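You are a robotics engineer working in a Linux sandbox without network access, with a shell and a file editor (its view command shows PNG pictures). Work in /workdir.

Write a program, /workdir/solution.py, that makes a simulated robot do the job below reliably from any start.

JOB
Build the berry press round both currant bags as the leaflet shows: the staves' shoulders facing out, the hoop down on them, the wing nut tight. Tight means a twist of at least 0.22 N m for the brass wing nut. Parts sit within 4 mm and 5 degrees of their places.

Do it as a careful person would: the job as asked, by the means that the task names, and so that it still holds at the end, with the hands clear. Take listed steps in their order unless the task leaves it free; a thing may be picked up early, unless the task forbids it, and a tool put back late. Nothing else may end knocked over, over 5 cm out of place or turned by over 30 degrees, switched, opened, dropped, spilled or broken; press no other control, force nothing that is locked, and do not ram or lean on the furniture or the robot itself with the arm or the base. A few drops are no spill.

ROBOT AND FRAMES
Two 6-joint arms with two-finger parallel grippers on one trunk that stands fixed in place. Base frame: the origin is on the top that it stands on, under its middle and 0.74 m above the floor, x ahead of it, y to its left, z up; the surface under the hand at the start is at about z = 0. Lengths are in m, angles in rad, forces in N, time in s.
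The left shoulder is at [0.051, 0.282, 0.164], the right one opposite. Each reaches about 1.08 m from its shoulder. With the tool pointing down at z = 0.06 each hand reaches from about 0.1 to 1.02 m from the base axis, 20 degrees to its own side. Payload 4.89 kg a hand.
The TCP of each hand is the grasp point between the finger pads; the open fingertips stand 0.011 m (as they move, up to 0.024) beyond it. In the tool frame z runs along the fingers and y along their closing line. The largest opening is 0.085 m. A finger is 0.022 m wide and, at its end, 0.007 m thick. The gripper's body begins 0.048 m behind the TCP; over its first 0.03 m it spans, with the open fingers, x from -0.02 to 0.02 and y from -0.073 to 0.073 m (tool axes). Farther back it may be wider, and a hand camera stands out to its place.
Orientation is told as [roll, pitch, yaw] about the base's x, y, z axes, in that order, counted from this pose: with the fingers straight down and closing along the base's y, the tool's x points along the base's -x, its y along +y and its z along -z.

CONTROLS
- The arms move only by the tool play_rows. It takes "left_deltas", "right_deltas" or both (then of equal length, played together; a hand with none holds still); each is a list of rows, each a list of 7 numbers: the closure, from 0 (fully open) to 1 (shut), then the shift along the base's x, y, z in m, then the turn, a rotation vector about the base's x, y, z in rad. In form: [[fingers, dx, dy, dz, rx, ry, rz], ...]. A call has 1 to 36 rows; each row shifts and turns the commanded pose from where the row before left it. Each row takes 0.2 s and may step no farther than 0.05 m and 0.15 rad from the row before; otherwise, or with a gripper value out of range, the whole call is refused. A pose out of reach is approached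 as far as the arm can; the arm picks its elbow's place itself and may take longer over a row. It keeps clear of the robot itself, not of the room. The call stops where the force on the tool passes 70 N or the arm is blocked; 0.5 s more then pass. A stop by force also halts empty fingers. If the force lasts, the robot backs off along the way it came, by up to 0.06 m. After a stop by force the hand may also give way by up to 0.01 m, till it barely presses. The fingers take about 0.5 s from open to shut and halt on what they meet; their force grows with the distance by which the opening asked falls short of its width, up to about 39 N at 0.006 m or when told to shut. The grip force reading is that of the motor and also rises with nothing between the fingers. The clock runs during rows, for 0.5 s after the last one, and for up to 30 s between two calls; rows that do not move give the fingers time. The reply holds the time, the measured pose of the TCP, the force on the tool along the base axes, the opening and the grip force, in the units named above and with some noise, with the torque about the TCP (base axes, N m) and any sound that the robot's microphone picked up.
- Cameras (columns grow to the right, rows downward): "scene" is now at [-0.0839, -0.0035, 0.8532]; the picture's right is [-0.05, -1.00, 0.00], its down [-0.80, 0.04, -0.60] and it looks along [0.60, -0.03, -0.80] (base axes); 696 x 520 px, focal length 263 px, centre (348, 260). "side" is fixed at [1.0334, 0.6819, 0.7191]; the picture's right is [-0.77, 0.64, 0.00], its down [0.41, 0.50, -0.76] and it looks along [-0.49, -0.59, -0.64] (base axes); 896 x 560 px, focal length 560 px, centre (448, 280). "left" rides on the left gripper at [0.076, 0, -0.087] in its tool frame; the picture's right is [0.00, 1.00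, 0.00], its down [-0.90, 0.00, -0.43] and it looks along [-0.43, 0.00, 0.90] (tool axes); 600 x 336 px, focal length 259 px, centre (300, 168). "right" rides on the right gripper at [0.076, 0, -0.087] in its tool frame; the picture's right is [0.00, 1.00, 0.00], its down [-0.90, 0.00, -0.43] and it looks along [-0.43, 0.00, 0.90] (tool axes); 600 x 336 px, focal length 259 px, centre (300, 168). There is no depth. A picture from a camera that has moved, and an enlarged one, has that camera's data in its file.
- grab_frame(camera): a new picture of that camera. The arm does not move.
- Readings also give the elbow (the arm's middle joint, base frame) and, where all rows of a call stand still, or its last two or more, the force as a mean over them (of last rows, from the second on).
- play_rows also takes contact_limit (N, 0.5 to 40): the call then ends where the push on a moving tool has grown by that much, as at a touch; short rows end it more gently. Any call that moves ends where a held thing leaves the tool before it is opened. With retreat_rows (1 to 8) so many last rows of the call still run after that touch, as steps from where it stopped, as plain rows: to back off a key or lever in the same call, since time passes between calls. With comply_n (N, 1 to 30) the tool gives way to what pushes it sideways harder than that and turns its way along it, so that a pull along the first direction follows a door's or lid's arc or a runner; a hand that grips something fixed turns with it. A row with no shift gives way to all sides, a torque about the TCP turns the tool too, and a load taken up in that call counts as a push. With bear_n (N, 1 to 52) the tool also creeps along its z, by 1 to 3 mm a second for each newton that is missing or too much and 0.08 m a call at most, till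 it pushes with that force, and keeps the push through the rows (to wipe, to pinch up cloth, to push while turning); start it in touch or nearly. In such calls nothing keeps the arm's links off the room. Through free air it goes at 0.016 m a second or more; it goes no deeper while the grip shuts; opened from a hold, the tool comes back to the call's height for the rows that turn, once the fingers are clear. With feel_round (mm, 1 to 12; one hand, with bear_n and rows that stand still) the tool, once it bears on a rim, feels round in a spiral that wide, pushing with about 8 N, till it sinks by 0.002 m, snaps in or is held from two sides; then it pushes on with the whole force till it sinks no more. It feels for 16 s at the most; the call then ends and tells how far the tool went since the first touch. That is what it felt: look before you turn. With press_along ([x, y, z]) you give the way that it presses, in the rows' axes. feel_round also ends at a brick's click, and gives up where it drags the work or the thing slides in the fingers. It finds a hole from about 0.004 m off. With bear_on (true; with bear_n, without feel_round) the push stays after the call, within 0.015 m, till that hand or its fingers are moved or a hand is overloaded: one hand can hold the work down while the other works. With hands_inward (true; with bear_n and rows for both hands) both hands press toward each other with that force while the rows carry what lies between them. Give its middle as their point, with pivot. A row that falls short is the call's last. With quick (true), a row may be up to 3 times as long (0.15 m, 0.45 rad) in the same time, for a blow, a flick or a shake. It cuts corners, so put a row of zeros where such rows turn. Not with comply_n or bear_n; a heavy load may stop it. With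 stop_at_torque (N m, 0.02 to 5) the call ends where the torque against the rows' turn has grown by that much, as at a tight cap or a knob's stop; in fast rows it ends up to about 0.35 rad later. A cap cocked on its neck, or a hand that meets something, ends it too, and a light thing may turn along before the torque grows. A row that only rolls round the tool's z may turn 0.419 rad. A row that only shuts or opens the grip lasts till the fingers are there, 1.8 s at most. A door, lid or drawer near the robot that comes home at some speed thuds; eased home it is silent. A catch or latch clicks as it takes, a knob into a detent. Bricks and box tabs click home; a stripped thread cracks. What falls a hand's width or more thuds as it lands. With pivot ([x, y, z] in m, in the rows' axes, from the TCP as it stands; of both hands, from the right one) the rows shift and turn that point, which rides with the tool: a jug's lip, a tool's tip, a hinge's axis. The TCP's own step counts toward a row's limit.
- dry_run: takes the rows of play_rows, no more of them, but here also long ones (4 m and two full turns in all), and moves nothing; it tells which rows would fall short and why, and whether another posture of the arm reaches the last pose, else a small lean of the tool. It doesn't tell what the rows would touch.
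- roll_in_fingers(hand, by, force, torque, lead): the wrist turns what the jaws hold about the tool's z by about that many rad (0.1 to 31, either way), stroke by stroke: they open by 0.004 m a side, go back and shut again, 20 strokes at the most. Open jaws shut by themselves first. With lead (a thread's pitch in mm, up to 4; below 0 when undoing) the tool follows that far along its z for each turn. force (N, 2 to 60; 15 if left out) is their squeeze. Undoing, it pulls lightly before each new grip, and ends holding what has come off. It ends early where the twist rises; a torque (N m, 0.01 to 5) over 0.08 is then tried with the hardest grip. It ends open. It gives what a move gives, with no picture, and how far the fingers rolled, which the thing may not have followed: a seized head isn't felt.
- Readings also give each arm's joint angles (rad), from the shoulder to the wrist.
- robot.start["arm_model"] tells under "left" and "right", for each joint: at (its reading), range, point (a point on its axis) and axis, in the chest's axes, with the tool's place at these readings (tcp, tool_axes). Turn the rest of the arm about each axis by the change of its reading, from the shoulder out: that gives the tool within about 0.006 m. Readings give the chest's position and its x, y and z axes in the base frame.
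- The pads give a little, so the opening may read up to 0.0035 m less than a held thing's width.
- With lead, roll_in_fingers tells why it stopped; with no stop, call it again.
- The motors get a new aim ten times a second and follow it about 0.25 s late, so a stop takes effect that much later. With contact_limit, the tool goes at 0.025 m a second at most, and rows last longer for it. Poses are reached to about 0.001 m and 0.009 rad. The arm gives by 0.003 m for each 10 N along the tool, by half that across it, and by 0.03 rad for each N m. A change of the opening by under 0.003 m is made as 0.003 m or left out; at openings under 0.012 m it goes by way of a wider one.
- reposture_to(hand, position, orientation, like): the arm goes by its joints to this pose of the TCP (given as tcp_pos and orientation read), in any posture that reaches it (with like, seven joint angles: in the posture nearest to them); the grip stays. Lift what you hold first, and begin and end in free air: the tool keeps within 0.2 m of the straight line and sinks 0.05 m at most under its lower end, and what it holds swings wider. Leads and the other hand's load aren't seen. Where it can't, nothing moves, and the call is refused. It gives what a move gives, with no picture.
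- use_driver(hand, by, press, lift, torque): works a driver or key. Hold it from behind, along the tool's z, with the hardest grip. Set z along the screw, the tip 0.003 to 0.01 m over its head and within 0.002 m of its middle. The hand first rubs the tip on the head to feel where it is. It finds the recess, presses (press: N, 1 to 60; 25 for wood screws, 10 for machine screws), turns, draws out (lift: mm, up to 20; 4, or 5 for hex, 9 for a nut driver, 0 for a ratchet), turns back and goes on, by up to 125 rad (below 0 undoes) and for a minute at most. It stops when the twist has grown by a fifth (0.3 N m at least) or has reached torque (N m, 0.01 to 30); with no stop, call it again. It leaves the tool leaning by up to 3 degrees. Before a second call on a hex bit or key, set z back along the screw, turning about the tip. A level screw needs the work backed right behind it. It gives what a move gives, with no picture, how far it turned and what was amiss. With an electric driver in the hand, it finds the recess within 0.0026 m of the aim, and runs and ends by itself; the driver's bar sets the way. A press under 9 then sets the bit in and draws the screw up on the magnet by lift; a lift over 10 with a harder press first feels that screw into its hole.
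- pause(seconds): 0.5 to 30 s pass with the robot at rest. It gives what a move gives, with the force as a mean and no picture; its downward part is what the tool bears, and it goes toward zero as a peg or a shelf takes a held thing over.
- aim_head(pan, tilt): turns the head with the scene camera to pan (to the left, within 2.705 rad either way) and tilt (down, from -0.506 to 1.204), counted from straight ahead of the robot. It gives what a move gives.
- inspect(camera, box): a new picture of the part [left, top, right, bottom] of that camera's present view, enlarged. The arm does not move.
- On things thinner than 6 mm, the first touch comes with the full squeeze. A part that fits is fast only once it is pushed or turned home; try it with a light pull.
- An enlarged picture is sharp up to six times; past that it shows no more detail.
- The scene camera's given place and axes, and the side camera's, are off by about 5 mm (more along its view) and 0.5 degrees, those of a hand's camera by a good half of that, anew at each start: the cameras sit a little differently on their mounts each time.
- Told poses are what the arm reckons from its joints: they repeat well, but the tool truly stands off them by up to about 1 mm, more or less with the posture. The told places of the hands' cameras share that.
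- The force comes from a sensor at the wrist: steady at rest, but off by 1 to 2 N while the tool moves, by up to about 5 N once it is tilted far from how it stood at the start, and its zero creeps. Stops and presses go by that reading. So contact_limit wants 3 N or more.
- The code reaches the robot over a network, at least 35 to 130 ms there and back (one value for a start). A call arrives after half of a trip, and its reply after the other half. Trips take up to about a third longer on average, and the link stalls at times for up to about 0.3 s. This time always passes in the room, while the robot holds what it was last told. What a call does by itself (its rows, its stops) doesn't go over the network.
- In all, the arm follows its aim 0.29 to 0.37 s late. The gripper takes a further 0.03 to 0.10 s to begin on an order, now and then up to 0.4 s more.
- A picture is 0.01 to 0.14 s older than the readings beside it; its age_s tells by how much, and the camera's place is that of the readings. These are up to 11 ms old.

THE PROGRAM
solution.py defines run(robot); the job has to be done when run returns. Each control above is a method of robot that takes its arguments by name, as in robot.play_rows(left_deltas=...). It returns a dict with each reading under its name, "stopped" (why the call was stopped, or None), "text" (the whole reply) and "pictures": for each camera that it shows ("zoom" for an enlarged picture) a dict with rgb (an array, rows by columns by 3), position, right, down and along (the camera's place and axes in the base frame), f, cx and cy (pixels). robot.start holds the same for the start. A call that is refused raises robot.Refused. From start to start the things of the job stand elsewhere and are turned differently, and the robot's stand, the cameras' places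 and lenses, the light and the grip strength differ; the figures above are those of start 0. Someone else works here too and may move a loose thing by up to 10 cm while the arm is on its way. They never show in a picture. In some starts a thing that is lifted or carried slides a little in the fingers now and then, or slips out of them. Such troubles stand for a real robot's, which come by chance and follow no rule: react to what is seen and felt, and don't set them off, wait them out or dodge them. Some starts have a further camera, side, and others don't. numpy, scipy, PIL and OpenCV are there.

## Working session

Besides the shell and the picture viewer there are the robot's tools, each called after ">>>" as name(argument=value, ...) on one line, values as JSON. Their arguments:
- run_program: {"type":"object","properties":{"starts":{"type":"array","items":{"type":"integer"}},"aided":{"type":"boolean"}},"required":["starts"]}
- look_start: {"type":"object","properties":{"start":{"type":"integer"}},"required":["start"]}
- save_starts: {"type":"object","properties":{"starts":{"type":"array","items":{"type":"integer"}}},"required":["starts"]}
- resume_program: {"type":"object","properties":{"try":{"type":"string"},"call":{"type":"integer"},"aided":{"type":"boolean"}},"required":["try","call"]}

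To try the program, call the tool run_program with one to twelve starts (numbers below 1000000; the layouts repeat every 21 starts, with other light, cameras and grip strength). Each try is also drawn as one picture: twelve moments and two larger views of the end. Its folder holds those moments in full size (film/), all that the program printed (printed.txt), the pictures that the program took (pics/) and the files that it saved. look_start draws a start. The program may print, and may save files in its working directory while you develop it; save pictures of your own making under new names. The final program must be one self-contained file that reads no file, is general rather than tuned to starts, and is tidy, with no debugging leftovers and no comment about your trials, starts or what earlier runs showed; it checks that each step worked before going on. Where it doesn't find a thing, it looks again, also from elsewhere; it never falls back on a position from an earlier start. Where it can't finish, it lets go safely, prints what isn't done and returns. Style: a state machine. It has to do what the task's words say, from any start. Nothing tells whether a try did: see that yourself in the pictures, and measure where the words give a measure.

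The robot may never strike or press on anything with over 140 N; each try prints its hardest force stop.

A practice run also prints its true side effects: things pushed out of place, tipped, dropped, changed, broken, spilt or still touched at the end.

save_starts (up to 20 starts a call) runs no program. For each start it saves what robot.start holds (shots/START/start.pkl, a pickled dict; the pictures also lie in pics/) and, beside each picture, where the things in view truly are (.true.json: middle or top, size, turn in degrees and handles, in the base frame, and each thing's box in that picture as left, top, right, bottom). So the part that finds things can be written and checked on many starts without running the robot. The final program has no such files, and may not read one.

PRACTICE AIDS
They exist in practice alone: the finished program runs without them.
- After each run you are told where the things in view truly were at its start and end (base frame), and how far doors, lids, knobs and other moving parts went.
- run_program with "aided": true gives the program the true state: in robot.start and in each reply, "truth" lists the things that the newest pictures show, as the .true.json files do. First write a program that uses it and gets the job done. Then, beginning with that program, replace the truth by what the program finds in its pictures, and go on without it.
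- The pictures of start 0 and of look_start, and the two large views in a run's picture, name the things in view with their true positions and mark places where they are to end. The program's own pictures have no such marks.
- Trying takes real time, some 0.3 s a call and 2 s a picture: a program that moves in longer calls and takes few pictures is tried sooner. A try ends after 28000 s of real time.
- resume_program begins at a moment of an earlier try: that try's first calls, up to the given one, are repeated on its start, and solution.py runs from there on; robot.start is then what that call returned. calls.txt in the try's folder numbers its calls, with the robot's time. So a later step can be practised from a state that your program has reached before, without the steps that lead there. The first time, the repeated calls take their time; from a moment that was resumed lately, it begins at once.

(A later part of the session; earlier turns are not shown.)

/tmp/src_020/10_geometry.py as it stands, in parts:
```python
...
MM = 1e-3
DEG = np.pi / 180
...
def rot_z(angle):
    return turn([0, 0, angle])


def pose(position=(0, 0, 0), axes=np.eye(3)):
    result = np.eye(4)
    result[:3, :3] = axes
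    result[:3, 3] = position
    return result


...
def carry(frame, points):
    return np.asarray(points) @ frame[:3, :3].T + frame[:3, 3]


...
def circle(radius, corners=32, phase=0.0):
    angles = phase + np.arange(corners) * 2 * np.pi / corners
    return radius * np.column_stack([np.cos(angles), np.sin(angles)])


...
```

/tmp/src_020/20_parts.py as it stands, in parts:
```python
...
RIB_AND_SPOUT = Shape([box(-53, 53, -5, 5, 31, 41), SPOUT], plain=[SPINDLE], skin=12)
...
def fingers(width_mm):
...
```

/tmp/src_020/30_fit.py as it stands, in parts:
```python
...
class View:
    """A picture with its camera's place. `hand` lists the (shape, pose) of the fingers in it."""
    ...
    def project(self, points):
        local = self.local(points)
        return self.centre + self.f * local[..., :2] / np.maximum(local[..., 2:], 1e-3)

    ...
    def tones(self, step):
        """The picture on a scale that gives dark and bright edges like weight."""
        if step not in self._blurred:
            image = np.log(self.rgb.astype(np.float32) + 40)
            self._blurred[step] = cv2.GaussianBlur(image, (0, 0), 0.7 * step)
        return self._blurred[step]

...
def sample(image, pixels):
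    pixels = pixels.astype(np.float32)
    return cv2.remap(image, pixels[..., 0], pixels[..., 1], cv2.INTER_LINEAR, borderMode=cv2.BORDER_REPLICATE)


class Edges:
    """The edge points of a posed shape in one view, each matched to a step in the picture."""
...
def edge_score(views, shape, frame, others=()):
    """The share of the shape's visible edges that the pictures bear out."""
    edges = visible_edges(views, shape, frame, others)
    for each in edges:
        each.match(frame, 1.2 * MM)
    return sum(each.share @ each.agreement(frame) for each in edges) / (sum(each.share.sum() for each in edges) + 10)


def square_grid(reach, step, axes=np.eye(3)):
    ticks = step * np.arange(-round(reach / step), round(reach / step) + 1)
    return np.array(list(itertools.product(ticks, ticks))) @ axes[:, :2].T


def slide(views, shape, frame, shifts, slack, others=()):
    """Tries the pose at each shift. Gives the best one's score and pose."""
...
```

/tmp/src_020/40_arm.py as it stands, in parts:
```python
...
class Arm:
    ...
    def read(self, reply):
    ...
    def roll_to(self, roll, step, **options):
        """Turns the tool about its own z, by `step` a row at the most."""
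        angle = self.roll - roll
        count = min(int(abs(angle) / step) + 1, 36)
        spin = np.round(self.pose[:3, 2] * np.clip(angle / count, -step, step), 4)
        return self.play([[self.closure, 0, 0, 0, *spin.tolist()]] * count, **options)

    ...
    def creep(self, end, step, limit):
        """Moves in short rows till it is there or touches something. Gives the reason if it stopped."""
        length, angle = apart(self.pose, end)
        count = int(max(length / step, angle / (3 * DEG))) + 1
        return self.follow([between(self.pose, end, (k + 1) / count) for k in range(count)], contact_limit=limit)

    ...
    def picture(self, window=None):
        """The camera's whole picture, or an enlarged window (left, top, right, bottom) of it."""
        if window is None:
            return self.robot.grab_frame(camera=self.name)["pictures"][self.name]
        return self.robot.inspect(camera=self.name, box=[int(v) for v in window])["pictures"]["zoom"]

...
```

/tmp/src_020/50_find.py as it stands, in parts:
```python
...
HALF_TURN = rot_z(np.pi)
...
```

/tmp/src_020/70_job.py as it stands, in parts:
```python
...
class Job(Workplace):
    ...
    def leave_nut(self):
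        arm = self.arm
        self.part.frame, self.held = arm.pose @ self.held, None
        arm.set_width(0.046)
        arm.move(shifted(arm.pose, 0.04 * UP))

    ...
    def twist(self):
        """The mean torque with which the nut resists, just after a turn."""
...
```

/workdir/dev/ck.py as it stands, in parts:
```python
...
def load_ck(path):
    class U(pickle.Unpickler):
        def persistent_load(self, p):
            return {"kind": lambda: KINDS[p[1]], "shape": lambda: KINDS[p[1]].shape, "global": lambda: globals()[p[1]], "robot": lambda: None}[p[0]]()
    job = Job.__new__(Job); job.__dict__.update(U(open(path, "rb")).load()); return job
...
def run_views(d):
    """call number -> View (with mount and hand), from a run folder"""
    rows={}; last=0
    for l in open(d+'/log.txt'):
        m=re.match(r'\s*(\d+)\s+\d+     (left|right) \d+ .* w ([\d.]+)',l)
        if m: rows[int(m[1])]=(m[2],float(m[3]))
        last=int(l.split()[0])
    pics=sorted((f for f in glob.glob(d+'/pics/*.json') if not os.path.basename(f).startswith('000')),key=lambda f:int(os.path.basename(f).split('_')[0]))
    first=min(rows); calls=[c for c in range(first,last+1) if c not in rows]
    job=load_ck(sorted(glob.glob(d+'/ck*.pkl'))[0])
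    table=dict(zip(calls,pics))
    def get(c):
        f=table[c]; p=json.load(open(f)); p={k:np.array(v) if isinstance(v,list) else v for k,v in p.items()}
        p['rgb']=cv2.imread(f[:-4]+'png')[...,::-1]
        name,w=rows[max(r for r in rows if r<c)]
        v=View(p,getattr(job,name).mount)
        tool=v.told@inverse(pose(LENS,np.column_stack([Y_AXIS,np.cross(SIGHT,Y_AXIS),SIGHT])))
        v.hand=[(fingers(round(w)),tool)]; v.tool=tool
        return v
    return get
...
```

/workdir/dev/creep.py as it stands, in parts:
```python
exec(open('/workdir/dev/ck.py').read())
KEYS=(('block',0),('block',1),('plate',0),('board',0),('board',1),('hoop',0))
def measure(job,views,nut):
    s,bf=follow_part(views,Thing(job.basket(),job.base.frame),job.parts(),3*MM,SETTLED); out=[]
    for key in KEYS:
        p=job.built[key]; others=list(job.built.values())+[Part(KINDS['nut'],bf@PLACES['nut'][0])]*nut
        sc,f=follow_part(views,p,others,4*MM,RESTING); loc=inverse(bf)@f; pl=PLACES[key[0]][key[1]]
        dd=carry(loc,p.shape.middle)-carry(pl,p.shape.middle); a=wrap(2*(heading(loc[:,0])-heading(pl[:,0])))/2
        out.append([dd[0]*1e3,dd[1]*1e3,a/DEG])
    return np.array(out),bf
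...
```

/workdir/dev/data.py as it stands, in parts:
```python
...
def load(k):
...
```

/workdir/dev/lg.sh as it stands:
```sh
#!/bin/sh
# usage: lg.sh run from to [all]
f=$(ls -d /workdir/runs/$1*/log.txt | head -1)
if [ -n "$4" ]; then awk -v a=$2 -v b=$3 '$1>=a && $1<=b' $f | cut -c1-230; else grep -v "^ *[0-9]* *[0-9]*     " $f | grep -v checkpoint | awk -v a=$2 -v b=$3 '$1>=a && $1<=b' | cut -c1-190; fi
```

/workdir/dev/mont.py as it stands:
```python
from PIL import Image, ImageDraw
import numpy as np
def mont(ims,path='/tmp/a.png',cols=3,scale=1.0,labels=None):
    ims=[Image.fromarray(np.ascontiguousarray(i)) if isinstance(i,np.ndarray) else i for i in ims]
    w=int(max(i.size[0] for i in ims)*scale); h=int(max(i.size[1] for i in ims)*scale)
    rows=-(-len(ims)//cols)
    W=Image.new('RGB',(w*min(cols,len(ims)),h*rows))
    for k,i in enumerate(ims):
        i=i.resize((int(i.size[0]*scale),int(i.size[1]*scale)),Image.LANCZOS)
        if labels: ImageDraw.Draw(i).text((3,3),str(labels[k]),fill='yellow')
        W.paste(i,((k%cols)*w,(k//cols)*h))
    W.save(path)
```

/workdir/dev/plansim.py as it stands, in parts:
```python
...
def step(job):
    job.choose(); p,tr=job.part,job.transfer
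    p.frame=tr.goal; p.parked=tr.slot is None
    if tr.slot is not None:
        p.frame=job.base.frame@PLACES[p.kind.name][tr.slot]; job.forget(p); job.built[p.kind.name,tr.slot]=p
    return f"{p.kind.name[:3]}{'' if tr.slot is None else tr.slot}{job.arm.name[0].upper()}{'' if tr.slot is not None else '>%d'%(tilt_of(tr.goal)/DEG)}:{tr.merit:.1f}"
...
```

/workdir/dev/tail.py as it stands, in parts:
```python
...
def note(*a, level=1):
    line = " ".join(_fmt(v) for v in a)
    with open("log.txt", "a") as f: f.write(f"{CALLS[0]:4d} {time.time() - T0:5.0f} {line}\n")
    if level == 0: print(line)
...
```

```bash
cd /workdir; dev/lg.sh 020_start8 586 616 all | cut -c1-200; grep -n "" runs/020_start8/calls.txt | sed -n 586,612p | cut -c1-160
```

```text
 586   871     left 4 {} at [472.3 -54 238.2] roll -2.9 F [-1.1 -0.1 0.4] T [0.02 -0.17 0] w 45.8 None
 587   872     left 15 {} at [472.2 -54.1 238.3] roll 2.75 F [-1.1 0.5 0.2] T [-0.07 -0.17 0.03] w 45.8 None
 588   873   seen 0.824 newest 0.824 [-0.171 -0.192 0.031] 0.272 tilt 0.0769 z 171.1
 589   873     left 4 {} at [473.3 -54.2 239.3] roll 2.74 F [-1.2 0.8 0.4] T [-0.1 -0.19 0.02] w 45.8 None
 590   874     left 9 {'contact_limit': 8} at [472.6 -53.3 199.2] roll 2.75 F [-0.7 0.1 1] T [-0.01 -0.12 0.03] w 45.8 None
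 591   876     left 3 {} at [471.4 -54.1 199.2] roll 2.75 F [-4.7 -1.9 1.4] T [-0.16 -0.12 -0.02] w 30.4 None
 592   882     left 35 {'bear_n': 3, 'stop_at_torque': 0.25} at [471.8 -54.1 198.9] roll 1.72 F [-1.3 -0.9 0.6] T [0 -0.18 -0.42] w 30.4 stopped in row 8 (left hand): the torque grew by the amount ask
 592   882   stroke 7 [472.4 -55.2 170.8] 1.72 [-1.3 -0.9 0.6] [0 -0.18 -0.42] 30.4 True
 592   882 checkpoint tight 19
 593   884     left 2 {} at [471.9 -54.2 198.9] roll 1.66 F [-1.3 0.3 1] T [-0.01 -0.16 0.46] w 30.4 None
 594   887     left 1 {} at [471.9 -54.2 198.9] roll 1.65 F [0.9 -1.8 0.2] T [0 -0.09 0.11] w 30.4 None
 595   889     left 1 {} at [471.9 -54.2 198.9] roll 1.65 F [-0.3 -0.7 0.2] T [0.09 -0.09 0.14] w 30.4 None
 595   889   twist 1.65 [0.46 0.11 0.14] 0.02 0.82 30.4 [-0.3 -0.7 0.2]
 596   892     left 2 {} at [471.9 -54.2 198.8] roll 1.57 F [0.9 -1.4 0.9] T [0.2 0.18 0.22] w 30.4 None
 597   895     left 1 {} at [471.9 -54.2 198.8] roll 1.56 F [-0.3 0.2 0.9] T [-0.2 -0.31 0.21] w 30.4 None
 598   897     left 1 {} at [471.9 -54.2 198.8] roll 1.56 F [-1 0.3 0.9] T [-0.35 -0.45 0.26] w 30.4 None
 598   897   twist 1.56 [0.22 0.21 0.26] 0.02 0.718 30.4 [-1 0.3 0.9]
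 599   900     left 2 {} at [471.9 -54.3 198.8] roll 1.48 F [-1 -0.8 0.5] T [-0.01 -0.19 0.38] w 30.4 None
 600   903     left 1 {} at [471.9 -54.3 198.8] roll 1.47 F [-0.5 -0.7 0.7] T [0.16 0.02 0.34] w 30.4 None
 601   905     left 1 {} at [471.9 -54.3 198.8] roll 1.47 F [-0.6 -0.2 0.7] T [-0.05 -0.13 0.37] w 30.4 None
 601   905   twist 1.47 [0.38 0.34 0.37] 0.02 0.718 30.4 [-0.6 -0.2 0.7]
 602   907     left 2 {} at [471.9 -54.3 198.7] roll 1.39 F [-2.4 1 2.5] T [-0.23 -0.29 0.56] w 31.1 None
 603   909     left 1 {} at [471.9 -54.3 198.7] roll 1.39 F [-0.3 -0.2 1] T [0.07 -0.04 0.22] w 31.1 None
 604   911     left 1 {} at [471.9 -54.3 198.7] roll 1.38 F [-0.7 0.1 1.2] T [-0.11 -0.17 0.31] w 31.1 None
 604   911   twist 1.38 [0.56 0.22 0.31] 0.02 0.618 31.1 [-0.7 0.1 1.2]
 605   913     left 2 {} at [471.8 -54.6 198.7] roll 1.3 F [-1.7 -0.8 0.5] T [-0.05 -0.19 0.48] w 31.5 None
 606   915     left 1 {} at [471.8 -54.6 198.7] roll 1.3 F [-1.6 -1.6 0.2] T [0.16 -0.18 0.49] w 31.5 None
 607   916     left 1 {} at [471.8 -54.6 198.7] roll 1.3 F [-3.3 -0.1 1.4] T [-0.13 -0.22 0.45] w 31.5 None
 607   916   twist 1.3 [0.48 0.49 0.45] 0.02 0.618 31.5 [-3.3 -0.1 1.4]
 608   918     left 3 {} at [471.8 -54.6 198.7] roll 1.29 F [-1.2 0.4 0.2] T [-0.04 -0.18 0.01] w 45.8 None
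 609   918     left 4 {} at [471.7 -54.2 239.1] roll 1.29 F [-1.1 0.5 1.3] T [-0.1 -0.19 0.02] w 45.8 None
 610   919     left 12 {} at [421.7 -53.1 305.6] roll 0.695 F [-0.7 0.4 0.4] T [-0.06 -0.1 0] w 45.8 None
 612   922     left 17 {} at [473.8 5.3 308.2] roll -0.98 F [-0.7 -0.1 0.9] T [0 -0.1 0.03] w 45.8 None
 613   923   base 0.609 [0.119 -0.179 -0.192] 0.0898
 613   923   final hoop 0 0.701 1.73 0.353
 613   923   final board 0 0.665 4.01 1.52
 613   923   final board 1 0.621 1.89 0.888
 613   923   final block 0 0.615 1.22 1.44
 613   923   final block 1 0.657 1.26 0.951
 613   923   final plate 0 0.693 1.02 0.65
 614   925     left 16 {} at [399.7 260.1 419.9] roll 0.0714 F [-1 0 0.3] T [0.01 -0.17 0.03] w 45.8 None
 615   926     right 12 {} at [400.0 -259.7 420.0] roll -0.0781 F [-0.3 0.1 -0.5] T [0 -0.04 -0.01] w 41.3 None
 616   927 leaflet 0.793 [0.279 -0.007] -4.22
586:586 1185.5 s play_rows
587:587 1189.2 s play_rows
588:588 1189.3 s inspect
589:589 1191.1 s play_rows
590:590 1193.6 s play_rows
591:591 1195.2 s play_rows
592:592 1197.6 s play_rows
593:593 1198.8 s play_rows
594:594 1199.8 s play_rows
595:595 1200.8 s play_rows
596:596 1202.0 s play_rows
597:597 1203.0 s play_rows
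598:598 1204.0 s play_rows
599:599 1205.2 s play_rows
600:600 1206.1 s play_rows
601:601 1207.1 s play_rows
602:602 1208.3 s play_rows
603:603 1209.3 s play_rows
604:604 1210.3 s play_rows
605:605 1211.5 s play_rows
606:606 1212.5 s play_rows
607:607 1213.5 s play_rows
608:608 1215.0 s play_rows
609:609 1216.6 s play_rows
610:610 1219.9 s play_rows
611:611 1220.0 s inspect
612:612 1224.2 s play_rows
```

```bash
cd /workdir
cat dev/exp.py; echo "/workdir/runs/020_start8/ck0592tight.pkl probe" > dev/resume.txt; cat > dev/exp.py <<'EOF'
def probe(job):
    arm = job.arm; arm.robot = job.robot; arm.read(job.robot.start)
    shots = []
    def shot(tag):
        p = arm.picture(); shots.append((tag, p, arm.mount, arm.pose, arm.width))
        pickle.dump(shots, open("shots.pkl", "wb"))
    shot("seat")
    for k in range(6):
        arm.roll_to(arm.roll - 0.09, 0.05)
        shot(f"turn{k}")
        t = job.twist(); note("step", k, t, arm.width / MM, level=0)
        shot(f"held{k}")
    job.leave_nut(); shot("left")
    job.robot.pause(seconds=5); shot("later")
    job.robot.pause(seconds=20); shot("much later")
    return None
EOF
```

```text
def probe(job):
    arm = job.arm; arm.read(job.robot.start)
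    def rest(tag):
        arm.play([[arm.closure, 0, 0, 0, 0, 0, 0]] * 3)
        note(tag, f"roll {arm.roll:.3f} z {arm.pose[2,3]/MM:.1f} Tz {arm.torque[2]:.2f}", arm.force, arm.torque[:2], arm.width / MM, arm.reply["clock"], level=0)
    for k in range(3): rest("still")
    print(arm.reply["text"])
    arm.roll_to(1.3, 0.145); rest("fast")
    for k in range(40):
        arm.roll_to(arm.roll - 0.03, 0.031); rest("step")
        if arm.torque[2] > 0.75: break
    for k in range(2): rest("still")
    job.held = None
    arm.set_width(0.046); rest("open")
    tool = arm.pose
    arm.move(shifted(tool, 0.05 * UP)); job.look_at_base(); 
    arm.move(tool, 0.05); arm.set_width(0); rest("shut")
    for k in range(25):
        arm.roll_to(arm.roll + 0.02, 0.021); rest("back")
```

>>> resume_program(try="020_start8", call=592)

```text
start 8: the program ran to its end; ended at 1248 s after 38 calls; force stops 0; side effects: none; picture: runs/021_start8/film.png
truly, at the start (base frame, m): red press base middle [0.482, -0.055, 0.099], turned 90.0 degrees; oak press stave middle [0.402, -0.467, 0.056], turned 180.0 degrees; oak press stave middle [0.538, -0.289, 0.056], turned -172.0 degrees; oak press stave middle [0.322, -0.227, 0.048], turned 94.0 degrees; oak press stave middle [0.402, -0.299, 0.056], turned 180.0 degrees; oak press stave middle [0.353, -0.291, 0.048], turned -105.0 degrees; oak press stave middle [0.519, -0.489, 0.056], turned 170.0 degrees; oak press stave middle [0.623, -0.454, 0.056], turned 153.0 degrees; oak press stave middle [0.347, -0.345, 0.048], turned -74.0 degrees; oak press stave middle [0.467, -0.299, 0.056], turned 0.0 degrees; oak press stave middle [0.434, -0.242, 0.056], turned 102.0 degrees; muslin currant bag middle [0.62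, -0.225, 0.043], turned -150.0 degrees; half-round press board middle [0.617, 0.388, 0.022], turned 55.0 degrees; dark press block middle [0.397, 0.389, 0.02], turned 15.0 degrees; muslin currant bag middle [0.517, -0.384, 0.043], turned 108.0 degrees; half-round press board middle [0.609, 0.183, 0.022], turned -90.0 degrees
truly, at the end (base frame, m): red press base middle [0.482, -0.055, 0.099], turned 90.0 degrees; oak press stave middle [0.433, -0.109, 0.078], turned -125.0 degrees; oak press stave middle [0.535, -0.034, 0.078], turned 18.0 degrees; oak press stave middle [0.471, 0.014, 0.078], turned 90.0 degrees; oak press stave middle [0.536, -0.075, 0.078], turned -18.0 degrees; oak press stave middle [0.408, -0.076, 0.078], turned -161.0 degrees; oak press stave middle [0.408, -0.035, 0.078], turned 163.0 degrees; oak press stave middle [0.472, -0.121, 0.078], turned -90.0 degrees; oak press stave middle [0.511, -0.108, 0.078], turned -54.0 degrees; oak press stave middle [0.431, 0.0, 0.078], turned 127.0 degrees; oak press stave middle [0.51, 0.0, 0.078], turned 54.0 degrees; muslin currant bag middle [0.502, -0.055, 0.065], turned -91.0 degrees; half-round press board middle [0.504, -0.054, 0.114], turned -90.0 degrees; dark press block middle [0.47, -0.029, 0.14], turned 90.0 degrees; muslin currant bag middle [0.442, -0.053, 0.065], turned 91.0 degrees; half-round press board middle [0.441, -0.051, 0.114], turned 93.0 degrees
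step 0 0.18 30.4
step 1 0.233 30.4
step 2 0.347 30.4
step 3 0.277 31.1
step 4 0.49 31.5
step 5 0.97 31.5
```

```bash
cd /workdir; ls runs/021_start8 | head -30; cat runs/021_start8/log.txt | cut -c1-170 | head -60
```

```text
calls.txt
film
film.png
log.txt
pics
printed.txt
shots.pkl
solution.py
 594   683     left 2 {} at [472.2 -54.3 199.0] roll 1.65 F [-1.5 0.2 0.4] T [-0.19 -0.43 0.41] w 30.4 None
 596   687     left 1 {} at [472.2 -54.3 199.0] roll 1.65 F [-0.1 0.1 0.5] T [-0.2 -0.49 0.12] w 30.4 None
 597   690     left 1 {} at [472.2 -54.3 199.0] roll 1.65 F [-2.3 1.1 1.7] T [-0.03 -0.25 0.07] w 30.4 None
 597   690   twist 1.65 [0.41 0.12 0.07] 0.02 0.92 30.4 [-2.3 1.1 1.7]
 597   690 step 0 0.18 30.4
 599   695     left 2 {} at [472.2 -54.4 198.9] roll 1.57 F [0.1 -1 0.5] T [-0.09 -0.24 0.32] w 30.4 None
 601   699     left 1 {} at [472.2 -54.4 198.9] roll 1.56 F [-0.8 -0.5 0.5] T [-0.22 -0.41 0.28] w 30.4 None
 602   702     left 1 {} at [472.2 -54.4 198.9] roll 1.56 F [0 -1.4 0.2] T [0.26 0.16 0.16] w 30.4 None
 602   702   twist 1.56 [0.32 0.28 0.16] 0.02 0.82 30.4 [0 -1.4 0.2]
 602   702 step 1 0.233 30.4
 604   707     left 2 {} at [472.2 -54.5 198.9] roll 1.48 F [-1.9 -0.3 1] T [-0.17 -0.33 0.53] w 30.4 None
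 606   711     left 1 {} at [472.2 -54.5 198.9] roll 1.47 F [1.2 -3 0.9] T [0.22 -0.04 0.12] w 30.4 None
 607   714     left 1 {} at [472.2 -54.5 198.9] roll 1.47 F [-2.3 -0.2 1.7] T [-0.13 -0.4 0.45] w 30.4 None
 607   714   twist 1.47 [0.53 0.12 0.45] 0.02 0.819 30.4 [-2.3 -0.2 1.7]
 607   714 step 2 0.347 30.4
 609   718     left 2 {} at [472.3 -54.5 198.8] roll 1.39 F [0.6 -1 0.9] T [0.15 0.03 0.38] w 31.1 None
 611   721     left 1 {} at [472.2 -54.5 198.8] roll 1.38 F [-0.5 -0.7 0.3] T [0.12 -0.08 0.23] w 31.1 None
 612   724     left 1 {} at [472.2 -54.5 198.8] roll 1.38 F [-0.1 -0.8 0.8] T [0.04 -0.14 0.28] w 31.1 None
 612   724   twist 1.38 [0.38 0.23 0.28] 0.02 0.717 31.1 [-0.1 -0.8 0.8]
 612   724 step 3 0.277 31.1
 614   728     left 2 {} at [472.0 -54.7 198.7] roll 1.3 F [-0.2 -0.4 -0.1] T [-0.01 0.13 0.5] w 31.5 None
 616   731     left 1 {} at [472.0 -54.7 198.7] roll 1.3 F [-2.5 0.6 0.9] T [-0.14 -0.06 0.59] w 31.5 None
 617   733     left 1 {} at [472.0 -54.7 198.7] roll 1.3 F [-1 -0.5 0.1] T [-0.38 -0.24 0.44] w 31.5 None
 617   733   twist 1.3 [0.5 0.59 0.44] 0.02 0.618 31.5 [-1 -0.5 0.1]
 617   733 step 4 0.49 31.5
 619   736     left 2 {} at [472.0 -54.7 198.7] roll 1.24 F [-0.9 -1.7 0.7] T [-0 -0.2 1.2] w 31.5 None
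 621   738     left 1 {} at [472.0 -54.7 198.6] roll 1.23 F [-1.2 0 0.5] T [-0.6 -0.3 0.9] w 31.5 None
 622   740     left 1 {} at [472.0 -54.7 198.6] roll 1.22 F [-1.7 0.2 0.5] T [-0.5 -0.3 0.8] w 31.5 None
 622   740   twist 1.22 [1.2 0.9 0.8] 0.02 0.518 31.5 [-1.7 0.2 0.5]
 622   740 step 5 0.97 31.5
 624   742     left 3 {} at [472.0 -54.7 198.6] roll 1.2 F [-0.5 0.2 0.9] T [-0.04 -0.11 0.01] w 46.5 None
 625   743     left 4 {} at [471.7 -54 239.1] roll 1.2 F [-1 0.2 0.2] T [-0.03 -0.15 0.01] w 46.5 None
```

```bash
cd /workdir; cat > dev/creep2.py <<'EOF'
import sys; args=sys.argv[1:]; sys.argv=['x']
exec(open('/workdir/dev/creep.py').read())
job=load_ck(args[0]); shots=pickle.load(open(args[1]+'/shots.pkl','rb'))
print('                 ',KEYS)
ims=[]
for tag,p,mount,tool,w in shots:
    v=View(p,mount,[(fingers(round(w/MM)),tool)])
    a,bf=measure(job,[v],1)
    print(f"{tag:10s}",' '.join(f"{k[0][:3]}({x:+.1f},{y:+.1f},{t:+.1f})" for k,(x,y,t) in zip(KEYS,a)),flush=True)
    ims.append(cv2.resize(v.rgb[20:260,140:460,::-1],(480,360),interpolation=cv2.INTER_CUBIC))
ims=[ims[k] for k in (0,2,4,6,8,10,12,-1)]
cv2.imwrite('/tmp/a.png',np.vstack([np.hstack(ims[:4]),np.hstack(ims[4:])]))
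EOF
python dev/creep2.py runs/020_start8/ck0592tight.pkl runs/021_start8
```

```text
                  (('block', 0), ('block', 1), ('plate', 0), ('board', 0), ('board', 1), ('hoop', 0))
seat       blo(+0.4,+1.4,+0.4) blo(+0.6,-0.1,+0.5) pla(-0.1,+0.7,+0.0) boa(+0.5,+0.6,+0.4) boa(+0.6,-0.5,-0.9) hoo(-0.6,-0.0,+0.5)
turn0      blo(+0.3,+1.4,+0.4) blo(+0.6,-0.1,+0.6) pla(-0.2,+0.7,-0.1) boa(+0.3,+0.7,+0.7) boa(+0.6,-0.4,-0.9) hoo(-0.6,-0.1,+0.6)
held0      blo(+0.3,+1.5,+0.5) blo(+0.7,+0.1,+0.6) pla(-0.2,+0.8,+0.1) boa(+0.6,+0.5,+0.9) boa(+0.6,-0.4,-0.7) hoo(-0.6,-0.1,+0.5)
turn1      blo(+0.2,+1.6,+0.7) blo(+1.2,+0.5,+1.5) pla(-0.2,+0.9,+0.4) boa(+0.9,+0.3,+0.8) boa(+0.5,-0.4,-0.8) hoo(-0.5,-0.2,+0.4)
held1      blo(+0.0,+1.5,+0.9) blo(+1.3,+0.7,+1.5) pla(-0.2,+0.9,+0.4) boa(+1.0,+0.1,+1.3) boa(+0.6,-0.1,-0.3) hoo(-0.5,-0.1,+0.5)
turn2      blo(-0.2,+1.3,+1.1) blo(+0.2,-0.4,-0.8) pla(-0.3,+1.1,+0.4) boa(+1.9,-0.2,+1.0) boa(+0.8,+0.1,-0.1) hoo(-0.5,-0.0,+0.5)
held2      blo(-0.2,+1.3,+1.2) blo(+0.4,-0.2,-1.1) pla(-0.3,+1.0,+0.0) boa(+2.2,-0.4,+1.6) boa(+0.7,-0.0,-0.1) hoo(-0.3,-0.0,+0.4)
turn3      blo(-0.1,+1.4,+1.9) blo(+0.3,+0.0,-1.2) pla(-0.8,+1.2,+0.5) boa(+2.2,-0.4,+1.9) boa(+0.5,+0.2,-0.1) hoo(+0.0,+0.2,+0.4)
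held3      blo(-0.1,+1.4,+1.8) blo(+1.2,+1.0,+0.5) pla(-0.7,+1.3,+0.3) boa(+2.7,-0.5,+2.0) boa(+0.4,+0.1,-0.3) hoo(+0.6,+0.4,+0.2)
turn4      blo(-0.2,+1.4,+1.9) blo(+1.3,+1.1,+0.5) pla(-0.9,+1.1,+0.4) boa(+2.9,-0.5,+2.5) boa(+0.4,+0.0,-0.3) hoo(+1.0,+0.5,+0.3)
held4      blo(-0.9,+1.4,+0.6) blo(+1.3,+1.1,+0.7) pla(-0.9,+1.1,+0.4) boa(+3.3,-0.6,+2.1) boa(+0.2,-0.3,-0.7) hoo(+1.2,+0.5,+0.3)
turn5      blo(-0.8,+1.4,+0.3) blo(+0.8,+1.3,+0.0) pla(-0.8,+1.3,+0.2) boa(+3.1,-0.6,+2.0) boa(+0.4,-0.4,-0.8) hoo(+1.2,+0.5,+0.0)
held5      blo(-0.6,+1.4,+0.4) blo(+0.8,+1.2,-0.1) pla(-0.7,+1.2,+0.2) boa(-5.0,-0.7,+2.0) boa(+0.3,-0.5,-0.9) hoo(+1.2,+0.4,+0.1)
left       blo(-0.3,+1.4,+0.9) blo(+0.4,+0.2,-0.6) pla(-0.5,+1.2,+0.7) boa(+2.9,-0.8,+2.3) boa(+0.0,-0.6,-1.2) hoo(+1.2,+0.4,+0.3)
later      blo(-0.1,+1.3,+0.8) blo(+0.5,+0.8,-0.5) pla(-0.5,+1.2,+0.7) boa(+2.9,-0.9,+2.3) boa(+0.2,-0.6,-0.9) hoo(+1.2,+0.4,+0.2)
much later blo(-0.2,+1.4,+0.8) blo(+0.5,+0.2,-0.6) pla(-0.4,+1.2,+0.7) boa(+2.9,-0.8,+2.5) boa(+0.1,-0.6,-1.0) hoo(+1.2,+0.4,+0.2)
```

View /tmp/a.png

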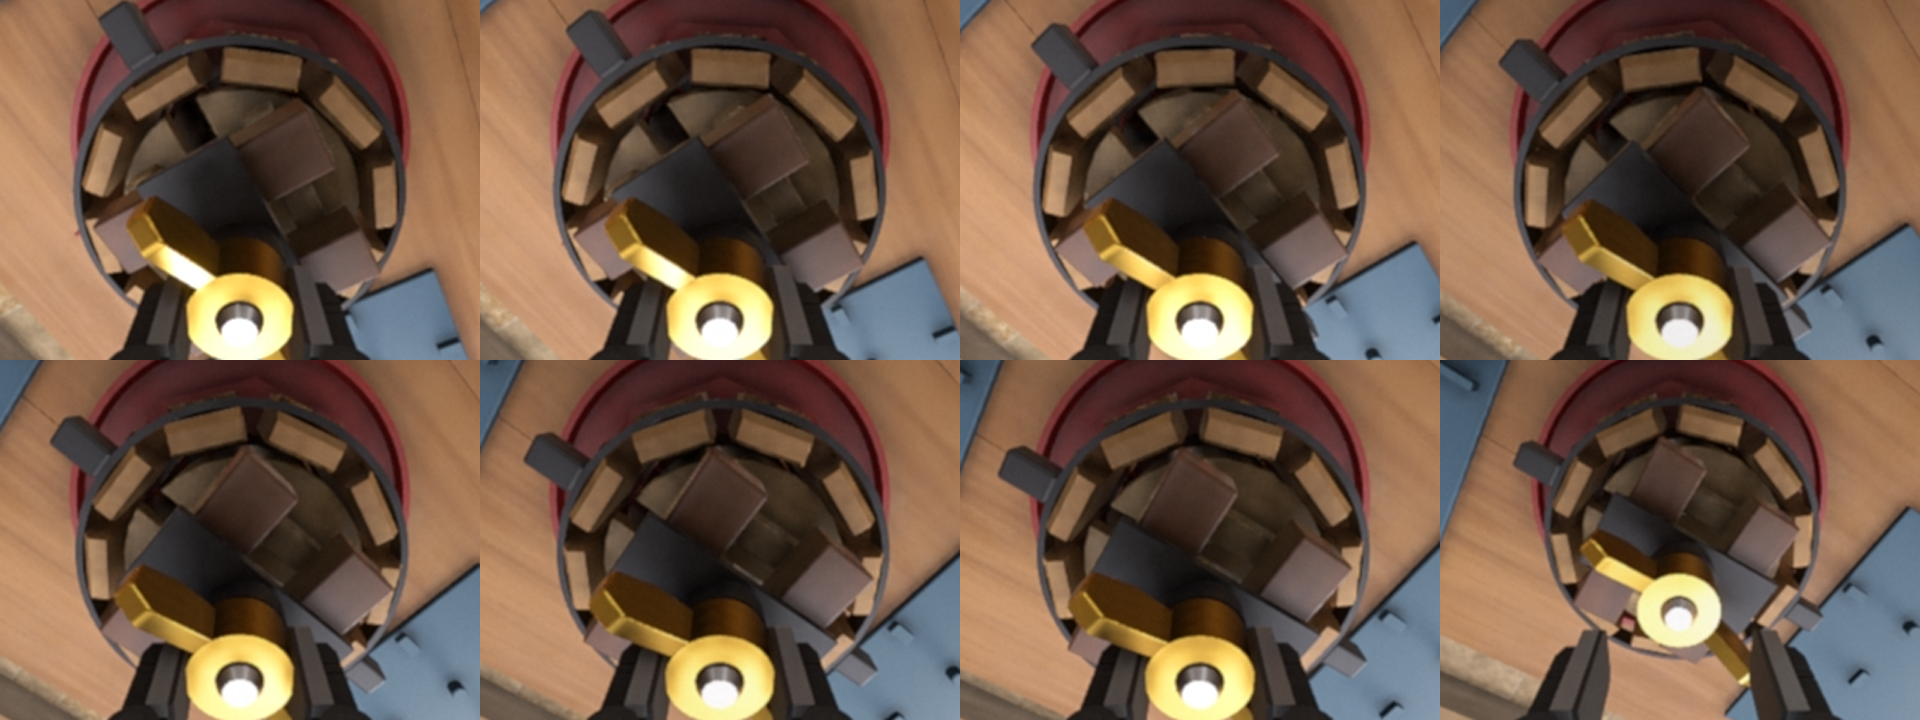

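```bash
cd /workdir
for d in runs/020_start*; do echo $d $(grep -E "^ *[0-9]+ +[0-9]+ (base|mount) " $d/log.txt | cut -c11-120 | tr '\n' '|'); done
```

```text
runs/020_start11 base 0.632 [0.465 -0.098] 18| mount right 6 [-0.7 0.7 -3.9] [0.194 -0.277 -0.323] 0.869 [0.463 -0.1] 90.3| mount left 6 [-0.3 3.9 2.6] [0.16 0.467 -0.174] 0.928 [0.461 -0.1] 90.1|
runs/020_start15 base 0.403 [0.451 -0.013] 20.1| mount right 6 [1.4 -0.7 -5.1] [-0.105 0.41 0.011] 0.835 [0.45 -0.006] -87.9| mount left 6 [2.1 -2.1 1.5] [-0.089 -0.417 0.619] 0.881 [0.451 -0.005] -88.5|
runs/020_start16 base 0.641 [0.457 -0.016] 24.7| mount right 6 [-1.4 1.8 3.9] [-0.105 0.119 -0.299] 0.841 [0.46 -0.018] 97| mount left 6 [1.8 0.6 5.2] [-0.027 -0.141 -0.2] 0.943 [0.461 -0.019] 97.2|
runs/020_start17 base 0.704 [0.461 0.102] 18.2| mount right 6 [0.5 -0.4 1.5] [-0.071 -0.144 0.573] 0.859 [0.463 0.1] 89.7| mount left 6 [1.7 -0.1 -0.9] [-0.363 -0.356 0.362] 0.913 [0.462 0.101] 89.6|
runs/020_start19 base 0.375 [0.438 0.03] 19.2| mount right 6 [-1.3 2 -8] [-0.247 0.253 0.183] 0.949 [0.442 0.036] -89.6| mount left 6 [2.3 0.4 1.1] [-0.025 -0.017 0.232] 0.854 [0.442 0.035] -89.9|
runs/020_start4 base 0.642 [0.452 -0.017] 12.9| mount right 6 [-0.9 3.2 1.2] [-0.082 -0.15 0.227] 0.869 [0.455 -0.02] 84.6| mount left 6 [-1.6 0.2 3.4] [-0.354 -0.546 0.576] 0.909 [0.454 -0.02] 84.4|
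runs/020_start8 base 0.426 [0.474 -0.049] 18.6| mount right 6 [-2.4 -1.3 5.6] [0.302 -0.086 -0.092] 0.927 [0.471 -0.054] 90.5| mount left 6 [0.2 -1.6 3.5] [-0.221 -0.033 -0.022] 0.856 [0.472 -0.053] 90.5|
```

```bash
cd /workdir; cat > dev/t1.py <<'EOF'
exec(open('/workdir/dev/ck.py').read())
for d in sorted(glob.glob('/workdir/runs/020*')+glob.glob('/workdir/runs/019*')):
    if not glob.glob(d+'/ck*'): continue
    get=run_views(d); L=open(d+'/log.txt').read().splitlines(); job=load_ck(sorted(glob.glob(d+'/ck*.pkl'))[0])
    c=int(next(l for l in L if ' mount right' in l).split()[0]); vs=[]
    for k in range(c-12,c+1):
        try:
            v=get(k)
            if 430<v.f<480 or True: vs.append(v)
        except KeyError: pass
    vs=vs[-6:]
    f=job.base.frame; f=f if f[1,0]>0 else f@pose(axes=HALF_TURN)
    s=[edge_score(vs,RIB_AND_SPOUT,f@pose(axes=rot_z(k*36*DEG))) for k in range(10)]
    print(os.path.basename(d),len(vs),np.round(s,2))
EOF
python dev/t1.py
```

```text
019_start10 6 [0.46 0.16 0.16 0.16 0.22 0.56 0.21 0.17 0.16 0.18]
019_start18 6 [0.49 0.18 0.14 0.15 0.18 0.49 0.24 0.19 0.21 0.21]
019_start4 6 [0.37 0.22 0.19 0.2  0.27 0.36 0.28 0.26 0.24 0.23]
019_start5 6 [0.55 0.2  0.17 0.18 0.21 0.59 0.26 0.24 0.24 0.25]
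019_start6 6 [0.24 0.2  0.16 0.15 0.21 0.23 0.2  0.17 0.22 0.15]
019_start7 6 [0.4  0.15 0.12 0.12 0.14 0.36 0.16 0.17 0.17 0.19]
019_start9 6 [0.45 0.15 0.13 0.15 0.2  0.45 0.21 0.17 0.16 0.17]
020_start11 6 [0.25 0.19 0.19 0.22 0.22 0.19 0.24 0.22 0.2  0.18]
020_start15 6 [0.3  0.2  0.23 0.21 0.23 0.26 0.25 0.19 0.18 0.22]
020_start16 6 [0.56 0.21 0.17 0.16 0.18 0.48 0.2  0.19 0.21 0.23]
020_start17 6 [0.46 0.18 0.2  0.2  0.22 0.42 0.19 0.16 0.16 0.17]
020_start19 6 [0.52 0.2  0.18 0.19 0.23 0.53 0.27 0.23 0.23 0.22]
020_start4 6 [0.22 0.22 0.25 0.23 0.21 0.21 0.25 0.21 0.23 0.27]
020_start8 6 [0.5  0.19 0.18 0.18 0.17 0.45 0.13 0.12 0.13 0.14]
```

```bash
cd /workdir; cat > dev/t1.py <<'EOF'
exec(open('/workdir/dev/ck.py').read())
def close(d):
    get=run_views(d); L=open(d+'/log.txt').read().splitlines(); job=load_ck(sorted(glob.glob(d+'/ck*.pkl'))[0])
    c=int(next(l for l in L if ' mount right' in l).split()[0]); vs=[]
    for k in range(c-12,c+1):
        try: vs.append(get(k))
        except KeyError: pass
    f=job.base.frame; f=f if f[1,0]>0 else f@pose(axes=HALF_TURN)
    return vs[-6:],f
if __name__=='__main__':
  rows=[]
  for d in ('020_start4','020_start11','020_start16'):
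    vs,f=close('/workdir/runs/'+d); row=[]
    for v in (vs[0],vs[2],vs[4]):
        u=v.project(carry(f,[0.0,-0.02,0.04])).astype(int); im=cv2.resize(v.rgb[...,::-1],None,fx=2,fy=2,interpolation=cv2.INTER_CUBIC)
        e=Edges(v,RIB_AND_SPOUT,f)
        for p in v.project(carry(f,e.own))[::2]: cv2.circle(im,tuple((p*2+0.5).astype(int).tolist()),1,(0,255,0),-1)
        im=np.pad(im,((300,300),(300,300),(0,0))); row.append(im[2*u[1]+30:2*u[1]+570,2*u[0]:2*u[0]+600])
    rows.append(np.hstack(row))
  cv2.imwrite('/tmp/a.png',np.vstack(rows))
EOF
python dev/t1.py; cp dev/t1.py dev/ribdata.py
```

```text
(no output)
```

View /tmp/a.png

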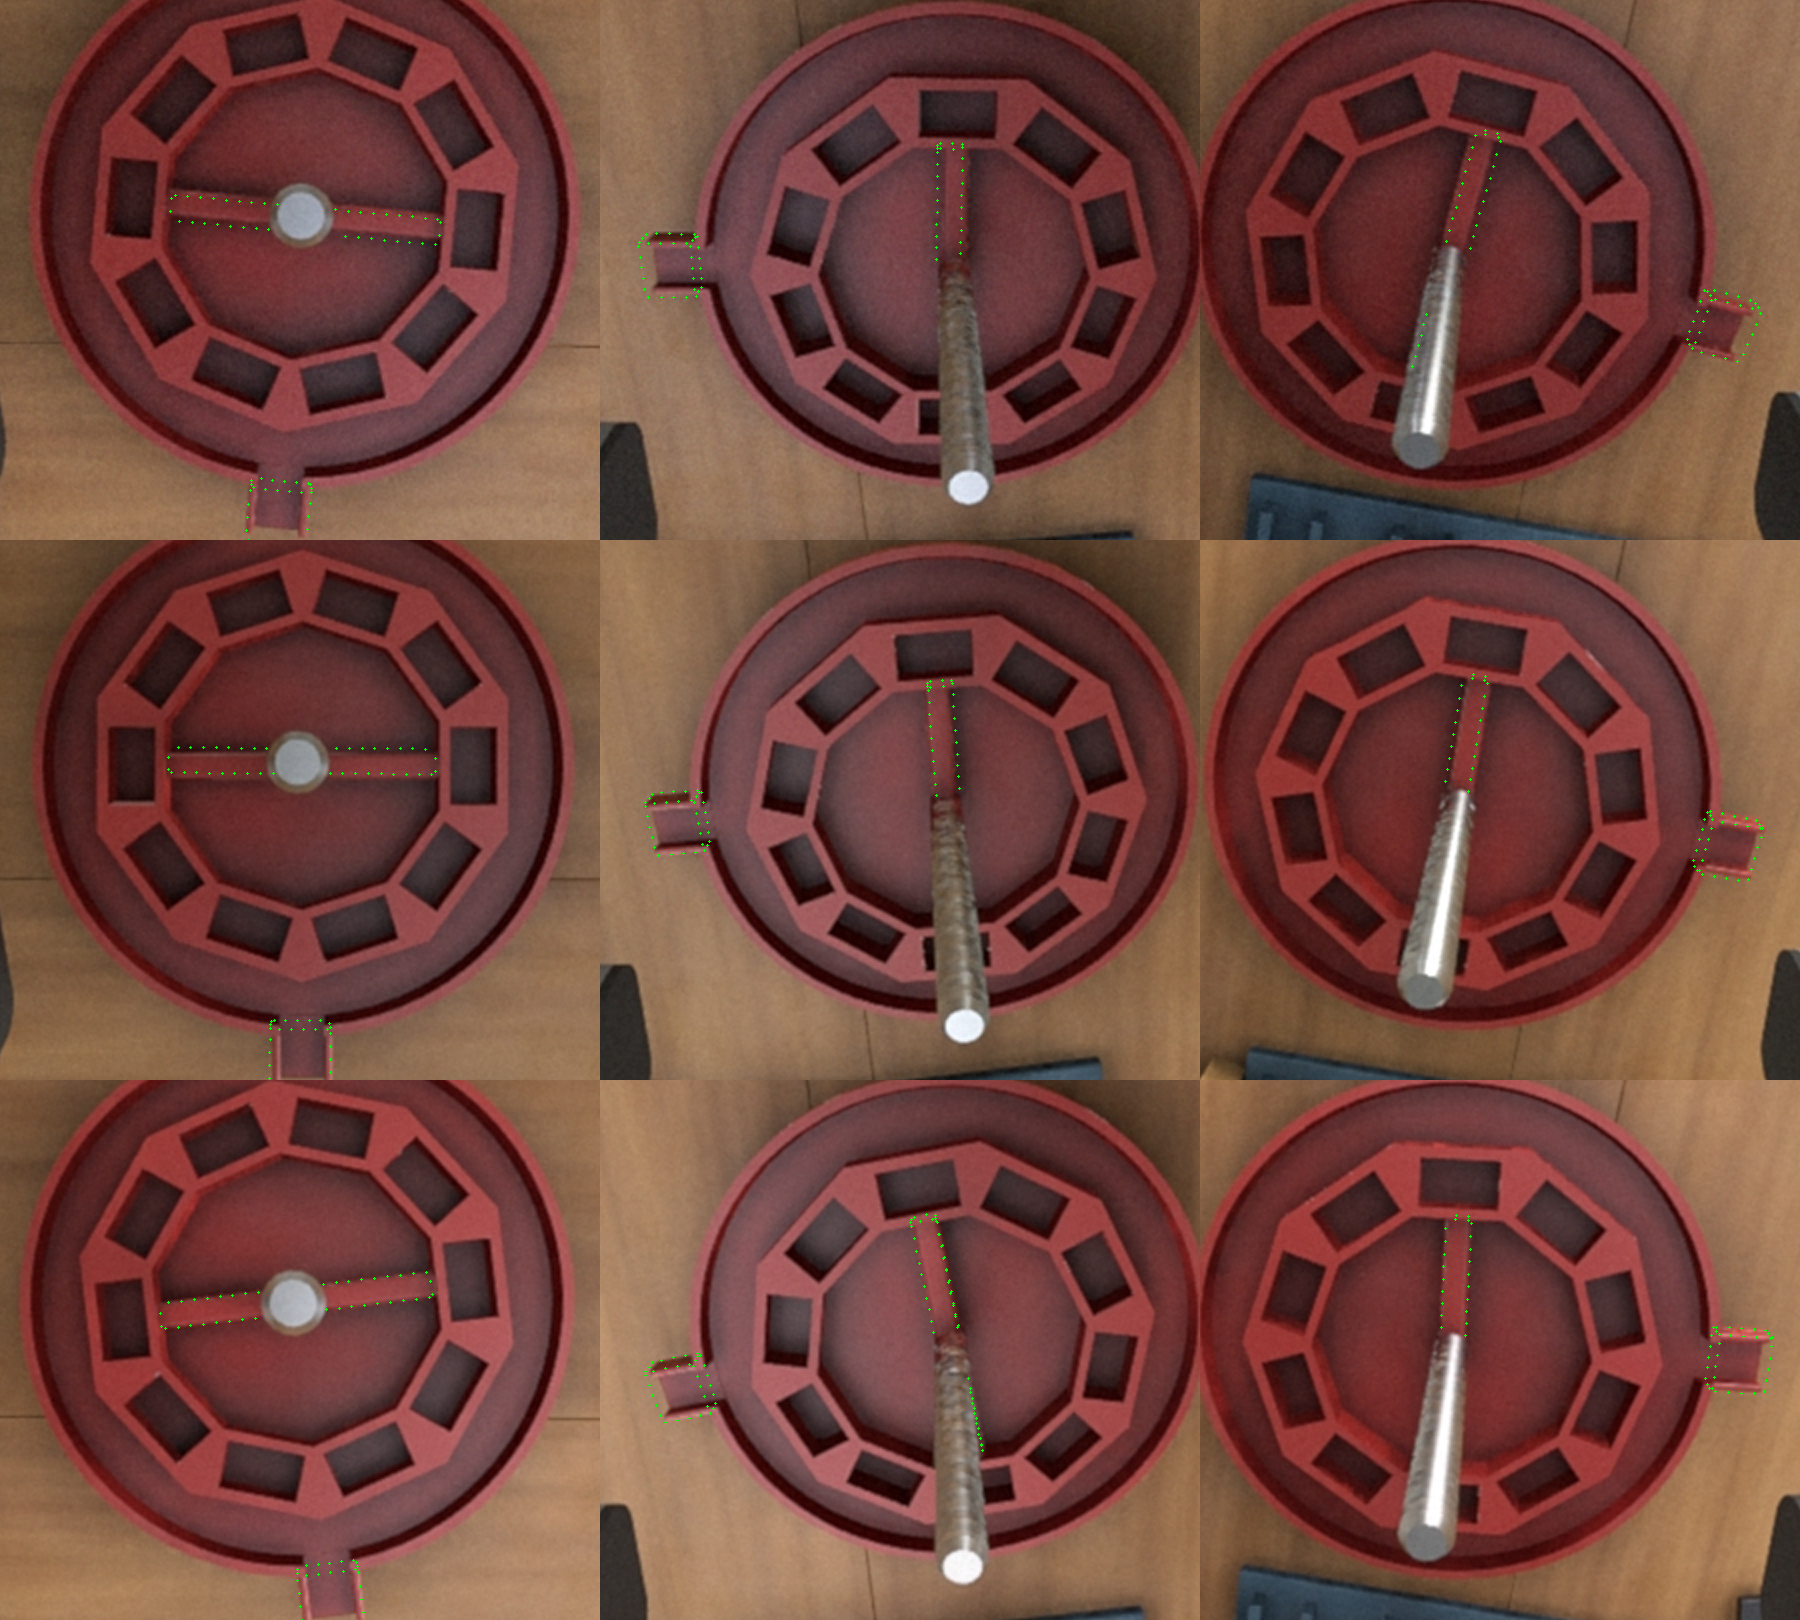

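```bash
cd /workdir; cat > dev/t1.py <<'EOF'
__name__='t'
exec(open('/workdir/dev/ribdata.py').read())
def spout(views,frame):
    pts=carry(frame,np.array([(x,y,32) for x in (-6,0,6) for y in (-113,-117,-121)])*MM); r=[]
    for v in views:
        c=sample(v.tones(1),v.project(pts)[None])[0]; r.append(np.mean(c[:,0]+c[:,2]-2*c[:,1]))
    return np.median(r)
for d in sorted(glob.glob('/workdir/runs/020*')+glob.glob('/workdir/runs/019*')):
    if not glob.glob(d+'/ck*'): continue
    vs,f=close(d); turns=[f@pose(axes=rot_z(k*36*DEG)) for k in range(10)]
    s=[slide(vs,RIB_AND_SPOUT,t,square_grid(2*MM,MM),MM)[0] for t in turns]
    print(os.path.basename(d),np.round(s,2),np.round([spout(vs,t) for t in turns],2))
EOF
python dev/t1.py
```

```text
019_start10 [0.63 0.24 0.21 0.19 0.21 0.68 0.25 0.21 0.2  0.21] [ 0.    0.02  0.02  0.01  0.04  0.59  0.02 -0.    0.    0.01]
019_start18 [0.68 0.26 0.21 0.22 0.23 0.64 0.26 0.21 0.21 0.24] [0.36 0.03 0.07 0.03 0.05 0.02 0.   0.01 0.02 0.02]
019_start4 [0.63 0.29 0.24 0.25 0.26 0.6  0.28 0.24 0.25 0.27] [ 0.39  0.06  0.09  0.03  0.03 -0.    0.01  0.    0.    0.04]
019_start5 [0.65 0.26 0.22 0.22 0.26 0.63 0.24 0.24 0.23 0.27] [ 0.4   0.01  0.05  0.03  0.05  0.01  0.02 -0.01 -0.    0.01]
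019_start6 [0.68 0.24 0.22 0.2  0.23 0.63 0.23 0.19 0.21 0.23] [0.39 0.11 0.11 0.05 0.05 0.01 0.01 0.01 0.02 0.05]
019_start7 [0.64 0.23 0.2  0.18 0.22 0.6  0.22 0.19 0.19 0.22] [0.42 0.07 0.11 0.1  0.12 0.04 0.06 0.03 0.04 0.05]
019_start9 [0.66 0.23 0.2  0.19 0.22 0.62 0.22 0.19 0.19 0.25] [0.37 0.04 0.05 0.01 0.03 0.   0.02 0.   0.01 0.05]
020_start11 [0.65 0.26 0.24 0.21 0.24 0.61 0.25 0.22 0.22 0.23] [ 0.33  0.03  0.04  0.01 -0.02 -0.03 -0.01 -0.02 -0.01  0.01]
020_start15 [0.63 0.27 0.23 0.21 0.26 0.6  0.25 0.23 0.21 0.25] [ 0.37  0.01  0.01 -0.01 -0.02 -0.01  0.01 -0.    0.01  0.02]
020_start16 [0.64 0.25 0.22 0.21 0.27 0.61 0.24 0.23 0.2  0.26] [0.37 0.02 0.06 0.06 0.06 0.01 0.02 0.01 0.02 0.01]
020_start17 [0.66 0.24 0.21 0.19 0.21 0.61 0.23 0.2  0.19 0.24] [0.39 0.02 0.03 0.01 0.04 0.01 0.03 0.   0.02 0.04]
020_start19 [0.67 0.26 0.22 0.22 0.24 0.63 0.25 0.23 0.22 0.24] [0.39 0.04 0.07 0.04 0.05 0.02 0.01 0.01 0.01 0.04]
020_start4 [0.62 0.28 0.24 0.24 0.26 0.59 0.28 0.26 0.25 0.26] [0.4  0.04 0.04 0.03 0.08 0.08 0.11 0.04 0.01 0.03]
020_start8 [0.67 0.21 0.2  0.19 0.23 0.62 0.22 0.2  0.19 0.22] [0.34 0.03 0.03 0.03 0.05 0.02 0.05 0.02 0.03 0.03]
```

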